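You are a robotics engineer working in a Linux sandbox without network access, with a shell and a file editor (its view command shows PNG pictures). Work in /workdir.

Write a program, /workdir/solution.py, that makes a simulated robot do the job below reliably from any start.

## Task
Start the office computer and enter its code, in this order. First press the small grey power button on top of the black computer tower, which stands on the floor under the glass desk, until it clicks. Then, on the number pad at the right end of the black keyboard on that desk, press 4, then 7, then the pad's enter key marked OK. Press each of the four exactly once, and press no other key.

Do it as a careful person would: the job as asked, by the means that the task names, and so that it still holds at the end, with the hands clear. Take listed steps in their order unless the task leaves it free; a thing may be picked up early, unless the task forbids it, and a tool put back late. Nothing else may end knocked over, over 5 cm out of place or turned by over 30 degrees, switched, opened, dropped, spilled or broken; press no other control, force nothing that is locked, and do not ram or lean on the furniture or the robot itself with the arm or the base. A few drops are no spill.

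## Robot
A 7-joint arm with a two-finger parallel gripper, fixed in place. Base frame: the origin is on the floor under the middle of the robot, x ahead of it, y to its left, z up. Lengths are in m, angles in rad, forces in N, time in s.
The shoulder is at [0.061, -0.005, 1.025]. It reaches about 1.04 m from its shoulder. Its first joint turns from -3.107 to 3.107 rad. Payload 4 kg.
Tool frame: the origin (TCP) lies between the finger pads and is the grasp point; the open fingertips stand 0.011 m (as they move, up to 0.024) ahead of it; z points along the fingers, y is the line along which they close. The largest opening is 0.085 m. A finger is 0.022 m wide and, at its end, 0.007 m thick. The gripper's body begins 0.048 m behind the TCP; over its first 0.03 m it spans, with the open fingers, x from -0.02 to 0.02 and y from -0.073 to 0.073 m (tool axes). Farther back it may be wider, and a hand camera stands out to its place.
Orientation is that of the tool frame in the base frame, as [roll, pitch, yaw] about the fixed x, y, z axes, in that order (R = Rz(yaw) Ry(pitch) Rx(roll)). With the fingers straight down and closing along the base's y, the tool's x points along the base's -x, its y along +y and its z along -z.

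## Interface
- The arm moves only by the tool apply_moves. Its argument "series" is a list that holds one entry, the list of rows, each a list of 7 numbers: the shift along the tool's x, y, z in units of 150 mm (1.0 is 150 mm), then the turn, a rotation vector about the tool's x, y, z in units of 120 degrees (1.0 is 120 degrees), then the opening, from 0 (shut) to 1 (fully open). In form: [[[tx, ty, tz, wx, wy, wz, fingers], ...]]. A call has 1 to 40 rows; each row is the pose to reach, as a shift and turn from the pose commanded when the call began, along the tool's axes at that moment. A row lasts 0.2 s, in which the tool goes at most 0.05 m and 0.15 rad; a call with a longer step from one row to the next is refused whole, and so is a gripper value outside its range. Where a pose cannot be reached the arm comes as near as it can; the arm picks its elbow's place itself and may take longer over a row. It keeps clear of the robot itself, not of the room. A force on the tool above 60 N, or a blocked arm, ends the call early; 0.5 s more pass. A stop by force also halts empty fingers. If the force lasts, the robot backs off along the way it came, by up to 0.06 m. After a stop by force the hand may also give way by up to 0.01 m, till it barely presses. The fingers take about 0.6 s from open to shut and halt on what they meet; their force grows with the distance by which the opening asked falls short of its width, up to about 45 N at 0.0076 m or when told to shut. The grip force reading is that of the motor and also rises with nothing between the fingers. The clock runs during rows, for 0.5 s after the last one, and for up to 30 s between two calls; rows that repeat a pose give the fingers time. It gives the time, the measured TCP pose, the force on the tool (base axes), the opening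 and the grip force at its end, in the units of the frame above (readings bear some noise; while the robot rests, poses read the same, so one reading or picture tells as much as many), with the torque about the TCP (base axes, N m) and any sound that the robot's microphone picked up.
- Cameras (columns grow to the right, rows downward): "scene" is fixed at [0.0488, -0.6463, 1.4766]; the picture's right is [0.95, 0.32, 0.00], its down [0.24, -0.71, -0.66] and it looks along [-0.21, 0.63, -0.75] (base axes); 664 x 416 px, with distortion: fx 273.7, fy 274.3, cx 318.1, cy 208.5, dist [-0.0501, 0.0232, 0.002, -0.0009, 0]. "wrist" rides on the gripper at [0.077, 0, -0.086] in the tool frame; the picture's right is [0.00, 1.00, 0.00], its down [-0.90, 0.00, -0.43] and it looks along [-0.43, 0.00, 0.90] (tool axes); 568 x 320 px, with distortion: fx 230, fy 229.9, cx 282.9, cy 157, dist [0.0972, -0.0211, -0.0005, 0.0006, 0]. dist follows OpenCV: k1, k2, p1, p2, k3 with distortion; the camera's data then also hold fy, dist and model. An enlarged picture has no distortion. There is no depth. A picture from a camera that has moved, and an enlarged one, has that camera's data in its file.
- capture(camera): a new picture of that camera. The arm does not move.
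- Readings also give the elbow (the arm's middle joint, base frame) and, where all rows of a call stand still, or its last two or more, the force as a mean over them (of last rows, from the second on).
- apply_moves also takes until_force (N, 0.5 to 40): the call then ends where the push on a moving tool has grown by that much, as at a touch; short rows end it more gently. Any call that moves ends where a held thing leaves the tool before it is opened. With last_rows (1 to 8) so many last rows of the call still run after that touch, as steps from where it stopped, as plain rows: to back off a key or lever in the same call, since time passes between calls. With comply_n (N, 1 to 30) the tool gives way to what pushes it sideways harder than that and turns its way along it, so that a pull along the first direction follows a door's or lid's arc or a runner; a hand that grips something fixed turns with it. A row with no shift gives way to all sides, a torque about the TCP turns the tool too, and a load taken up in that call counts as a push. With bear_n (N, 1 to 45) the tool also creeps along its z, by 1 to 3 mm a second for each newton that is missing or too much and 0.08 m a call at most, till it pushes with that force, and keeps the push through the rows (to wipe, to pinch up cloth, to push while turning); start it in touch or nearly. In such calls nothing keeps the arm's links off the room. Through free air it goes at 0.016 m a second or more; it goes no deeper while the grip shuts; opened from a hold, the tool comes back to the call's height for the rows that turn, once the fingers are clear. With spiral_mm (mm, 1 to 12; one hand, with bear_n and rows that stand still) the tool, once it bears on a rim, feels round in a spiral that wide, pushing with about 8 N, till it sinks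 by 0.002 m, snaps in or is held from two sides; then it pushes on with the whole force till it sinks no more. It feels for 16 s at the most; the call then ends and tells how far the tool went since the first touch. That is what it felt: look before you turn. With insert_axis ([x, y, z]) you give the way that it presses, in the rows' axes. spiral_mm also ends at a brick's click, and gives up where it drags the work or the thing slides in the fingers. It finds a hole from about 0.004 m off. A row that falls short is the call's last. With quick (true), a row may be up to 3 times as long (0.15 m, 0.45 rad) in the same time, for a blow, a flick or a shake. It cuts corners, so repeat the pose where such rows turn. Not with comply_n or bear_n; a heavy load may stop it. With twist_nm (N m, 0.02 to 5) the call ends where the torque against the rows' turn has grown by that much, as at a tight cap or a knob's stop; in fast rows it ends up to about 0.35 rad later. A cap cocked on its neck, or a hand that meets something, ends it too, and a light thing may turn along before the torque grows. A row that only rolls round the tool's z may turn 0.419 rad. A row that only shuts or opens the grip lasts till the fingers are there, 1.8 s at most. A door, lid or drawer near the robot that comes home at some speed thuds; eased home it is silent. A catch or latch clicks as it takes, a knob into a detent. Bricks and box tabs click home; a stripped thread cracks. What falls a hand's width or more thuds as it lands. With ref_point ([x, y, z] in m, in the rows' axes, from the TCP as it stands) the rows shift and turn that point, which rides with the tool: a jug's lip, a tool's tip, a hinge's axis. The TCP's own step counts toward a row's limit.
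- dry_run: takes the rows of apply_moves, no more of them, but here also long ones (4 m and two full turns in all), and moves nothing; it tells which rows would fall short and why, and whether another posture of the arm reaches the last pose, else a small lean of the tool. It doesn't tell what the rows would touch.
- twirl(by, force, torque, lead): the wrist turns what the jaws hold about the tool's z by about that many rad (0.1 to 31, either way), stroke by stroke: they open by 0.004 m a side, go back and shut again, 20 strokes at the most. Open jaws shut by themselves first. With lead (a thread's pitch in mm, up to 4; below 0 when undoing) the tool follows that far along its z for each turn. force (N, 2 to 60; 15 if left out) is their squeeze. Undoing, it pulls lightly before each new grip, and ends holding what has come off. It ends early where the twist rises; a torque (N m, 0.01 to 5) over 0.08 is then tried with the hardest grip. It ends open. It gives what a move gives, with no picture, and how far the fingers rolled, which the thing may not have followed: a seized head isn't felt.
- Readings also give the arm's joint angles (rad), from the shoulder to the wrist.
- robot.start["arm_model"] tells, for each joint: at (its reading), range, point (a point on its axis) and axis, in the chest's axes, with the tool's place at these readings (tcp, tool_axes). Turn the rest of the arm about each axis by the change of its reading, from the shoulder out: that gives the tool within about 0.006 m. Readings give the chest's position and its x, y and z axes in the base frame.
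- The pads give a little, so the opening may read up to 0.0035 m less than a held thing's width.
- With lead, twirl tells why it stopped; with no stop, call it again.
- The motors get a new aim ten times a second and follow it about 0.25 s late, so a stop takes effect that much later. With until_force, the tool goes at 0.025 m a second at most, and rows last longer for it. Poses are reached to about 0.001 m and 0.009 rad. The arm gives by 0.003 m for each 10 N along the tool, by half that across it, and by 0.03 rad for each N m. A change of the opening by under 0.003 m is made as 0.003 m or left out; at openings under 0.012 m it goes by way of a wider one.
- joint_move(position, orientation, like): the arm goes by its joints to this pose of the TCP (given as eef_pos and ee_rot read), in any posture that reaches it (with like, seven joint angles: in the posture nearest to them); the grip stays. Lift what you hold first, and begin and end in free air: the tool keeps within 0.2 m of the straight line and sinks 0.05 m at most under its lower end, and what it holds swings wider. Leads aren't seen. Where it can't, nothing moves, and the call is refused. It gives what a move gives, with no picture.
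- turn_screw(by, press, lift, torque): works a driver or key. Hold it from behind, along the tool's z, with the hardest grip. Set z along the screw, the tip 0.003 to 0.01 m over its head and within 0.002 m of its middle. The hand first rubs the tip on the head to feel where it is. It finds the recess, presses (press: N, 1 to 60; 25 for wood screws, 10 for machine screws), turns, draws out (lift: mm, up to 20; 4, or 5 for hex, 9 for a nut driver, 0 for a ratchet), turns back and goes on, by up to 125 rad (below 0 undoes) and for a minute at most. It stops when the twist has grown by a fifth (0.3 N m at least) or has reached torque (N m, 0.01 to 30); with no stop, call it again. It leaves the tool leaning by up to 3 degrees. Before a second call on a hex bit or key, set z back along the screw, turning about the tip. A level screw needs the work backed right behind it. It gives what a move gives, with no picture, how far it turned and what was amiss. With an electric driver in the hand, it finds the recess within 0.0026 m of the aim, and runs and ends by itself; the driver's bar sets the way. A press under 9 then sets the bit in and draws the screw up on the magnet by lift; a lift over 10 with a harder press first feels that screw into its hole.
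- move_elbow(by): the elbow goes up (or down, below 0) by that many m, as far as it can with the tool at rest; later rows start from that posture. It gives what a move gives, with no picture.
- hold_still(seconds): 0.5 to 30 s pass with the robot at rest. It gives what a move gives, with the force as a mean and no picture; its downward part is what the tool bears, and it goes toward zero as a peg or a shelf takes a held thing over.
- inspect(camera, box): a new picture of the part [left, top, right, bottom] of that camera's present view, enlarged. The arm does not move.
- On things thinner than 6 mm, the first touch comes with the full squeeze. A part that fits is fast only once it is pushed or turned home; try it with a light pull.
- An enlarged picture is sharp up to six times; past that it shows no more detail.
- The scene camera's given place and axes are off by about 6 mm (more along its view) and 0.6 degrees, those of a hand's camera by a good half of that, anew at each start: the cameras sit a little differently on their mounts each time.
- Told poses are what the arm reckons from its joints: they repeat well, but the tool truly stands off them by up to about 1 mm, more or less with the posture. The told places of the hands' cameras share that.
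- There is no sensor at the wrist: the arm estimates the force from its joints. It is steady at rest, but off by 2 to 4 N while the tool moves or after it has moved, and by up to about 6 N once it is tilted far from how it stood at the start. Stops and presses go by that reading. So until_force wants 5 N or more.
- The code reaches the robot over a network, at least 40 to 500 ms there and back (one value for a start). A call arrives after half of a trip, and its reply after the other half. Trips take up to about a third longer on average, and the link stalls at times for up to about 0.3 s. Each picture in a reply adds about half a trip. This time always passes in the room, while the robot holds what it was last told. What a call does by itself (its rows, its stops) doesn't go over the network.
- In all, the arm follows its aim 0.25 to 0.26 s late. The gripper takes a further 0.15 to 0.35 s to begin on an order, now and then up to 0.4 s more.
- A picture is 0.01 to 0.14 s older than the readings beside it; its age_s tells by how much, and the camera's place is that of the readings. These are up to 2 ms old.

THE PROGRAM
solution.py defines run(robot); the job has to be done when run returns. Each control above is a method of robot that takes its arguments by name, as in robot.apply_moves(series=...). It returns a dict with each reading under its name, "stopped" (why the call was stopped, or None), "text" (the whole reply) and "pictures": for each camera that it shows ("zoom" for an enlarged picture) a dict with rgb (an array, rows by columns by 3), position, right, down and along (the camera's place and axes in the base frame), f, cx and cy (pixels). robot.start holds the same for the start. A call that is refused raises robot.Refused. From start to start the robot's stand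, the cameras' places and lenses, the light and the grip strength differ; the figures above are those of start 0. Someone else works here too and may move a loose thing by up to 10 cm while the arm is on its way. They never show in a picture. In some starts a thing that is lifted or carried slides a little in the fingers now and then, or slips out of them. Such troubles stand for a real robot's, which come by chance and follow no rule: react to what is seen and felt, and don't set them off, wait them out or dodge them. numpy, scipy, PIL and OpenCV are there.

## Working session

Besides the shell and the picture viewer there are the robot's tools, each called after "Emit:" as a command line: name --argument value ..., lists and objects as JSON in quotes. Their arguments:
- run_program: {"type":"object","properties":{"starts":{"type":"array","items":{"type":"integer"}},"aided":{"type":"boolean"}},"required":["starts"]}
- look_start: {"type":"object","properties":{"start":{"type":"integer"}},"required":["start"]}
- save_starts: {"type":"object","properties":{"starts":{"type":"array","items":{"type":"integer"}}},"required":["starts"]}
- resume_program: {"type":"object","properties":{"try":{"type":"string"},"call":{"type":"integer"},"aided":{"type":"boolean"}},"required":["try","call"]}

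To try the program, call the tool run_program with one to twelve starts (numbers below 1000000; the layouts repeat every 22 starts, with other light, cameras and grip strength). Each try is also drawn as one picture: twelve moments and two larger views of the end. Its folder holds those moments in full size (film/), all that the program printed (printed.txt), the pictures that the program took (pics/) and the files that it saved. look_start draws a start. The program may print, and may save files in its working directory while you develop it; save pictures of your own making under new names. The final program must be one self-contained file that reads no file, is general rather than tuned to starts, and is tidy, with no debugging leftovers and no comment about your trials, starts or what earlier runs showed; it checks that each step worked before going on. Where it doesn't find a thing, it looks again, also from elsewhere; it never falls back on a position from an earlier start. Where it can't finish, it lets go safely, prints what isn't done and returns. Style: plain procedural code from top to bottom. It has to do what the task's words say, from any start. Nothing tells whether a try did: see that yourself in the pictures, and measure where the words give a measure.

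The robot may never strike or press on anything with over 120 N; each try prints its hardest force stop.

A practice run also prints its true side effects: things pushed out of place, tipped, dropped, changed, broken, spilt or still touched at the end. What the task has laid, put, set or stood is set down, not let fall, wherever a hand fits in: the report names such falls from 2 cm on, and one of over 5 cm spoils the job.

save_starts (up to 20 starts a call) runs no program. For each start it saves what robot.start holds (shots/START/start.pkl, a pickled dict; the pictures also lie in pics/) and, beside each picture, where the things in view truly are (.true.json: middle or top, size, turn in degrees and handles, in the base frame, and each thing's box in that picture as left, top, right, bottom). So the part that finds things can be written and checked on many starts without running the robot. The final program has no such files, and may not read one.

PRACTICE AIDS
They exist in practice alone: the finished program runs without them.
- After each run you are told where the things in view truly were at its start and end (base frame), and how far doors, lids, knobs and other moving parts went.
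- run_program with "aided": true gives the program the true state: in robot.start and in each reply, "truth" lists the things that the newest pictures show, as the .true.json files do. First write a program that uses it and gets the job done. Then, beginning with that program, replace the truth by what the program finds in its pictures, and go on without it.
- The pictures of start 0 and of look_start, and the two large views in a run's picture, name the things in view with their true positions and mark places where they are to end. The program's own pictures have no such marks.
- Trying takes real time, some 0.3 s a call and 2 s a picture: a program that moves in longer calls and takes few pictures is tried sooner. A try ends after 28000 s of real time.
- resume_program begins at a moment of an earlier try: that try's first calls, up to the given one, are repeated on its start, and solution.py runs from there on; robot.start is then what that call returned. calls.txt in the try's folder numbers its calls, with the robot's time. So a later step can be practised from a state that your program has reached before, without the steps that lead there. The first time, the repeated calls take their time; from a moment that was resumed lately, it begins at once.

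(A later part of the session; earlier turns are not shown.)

View /workdir/pics/ends.png

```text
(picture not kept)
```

```bash
cd /workdir && diff <(awk '{print $4}' runs/022_start232/calls.txt) <(awk '{print $4}' runs/022_start231/calls.txt); grep -c apply_moves runs/02[12]_start*/calls.txt | cut -d: -f2 | sort | uniq -c; sed -n 8,16p runs/022_start232/calls.txt; md5sum solution.py runs/022_start232/solution.py runs/021_start220/solution.py; grep -n '#' solution.py | cut -c1-140; grep -n 'open(\|imread\|truth\|DBG' solution.py
```

```text
     22 12
8 10.4 s capture
9 11.3 s joint_move
10 11.3 s capture
11 11.4 s inspect
12 15.0 s joint_move
13 15.0 s capture
14 17.1 s joint_move
15 17.2 s capture
16 25.0 s joint_move
9aa5a988710ccff44b164760b909a618  solution.py
9aa5a988710ccff44b164760b909a618  runs/022_start232/solution.py
9aa5a988710ccff44b164760b909a618  runs/021_start220/solution.py
18:TIP = np.array([-0.011, 0.0, 0.024])        # lower edge of the shut fingertips, tool frame
19:TIP_TOP = np.array([0.011, 0.0, 0.022])     # their upper edge, which the camera sees
20:CAMERA = np.array([0.077, 0.0, -0.086])     # wrist camera, tool frame
21:CAMERA_TILT = 25.5                          # hand tilt at which that camera looks straight down
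23:LOOKOUT = 1.09                              # a height well above desks and chairs
24:STATIONS = (0.25, -0.25, 0.0, 0.5, -0.5)    # viewpoints along the desk, to the robot's left
25:HOVER = 0.01                                # gap under the fingertips before a press
26:STROKE = 0.009                              # key travel plus the arm's give under a firm press
27:CREEP = 0.0015                              # descent per row during a press
28:BOOT_TIME = 20                              # s left to the computer once its screen is lit
31:FINE = 10                                   # pixels per mm of the drawn patterns
33:KEY_PITCH = (18.67, 20.5)                   # mm across and along the number pad
34:DIGIT_SIZE = (6.8, 9.2)                     # mm
38:# Moving
131:# Seeing
187:    grain = 8 * (np.indices(points.shape[:2]).sum(axis=0) % 2)  # keeps blank areas from matching
222:# What the things look like; millimetres from a pattern's middle, x to the right and y upward
280:# The desk
323:# The monitor
344:# The power button
388:    lay = np.array([[0, 0, 1], [0, -1, 0], [1, 0, 0]])  # tool axes turned so the fingers lie level
410:    swing = 0.15 * np.sign(np.cross(inward, button)[2])  # elbow outward, away from the chair
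448:# The number pad
```

```bash
cd /workdir && wc -l runs/022_start23[12]/calls.txt; grep -vE '^[0-9]+ [0-9.]+ s (joint_move|capture|inspect|apply_moves|hold_still)$' runs/022_start232/calls.txt; cat runs/022_start232/printed.txt
```

```text
  90 runs/022_start231/calls.txt
  90 runs/022_start232/calls.txt
 180 total
Pressed the power button, 4, 7 and OK; the screen answered each.
```

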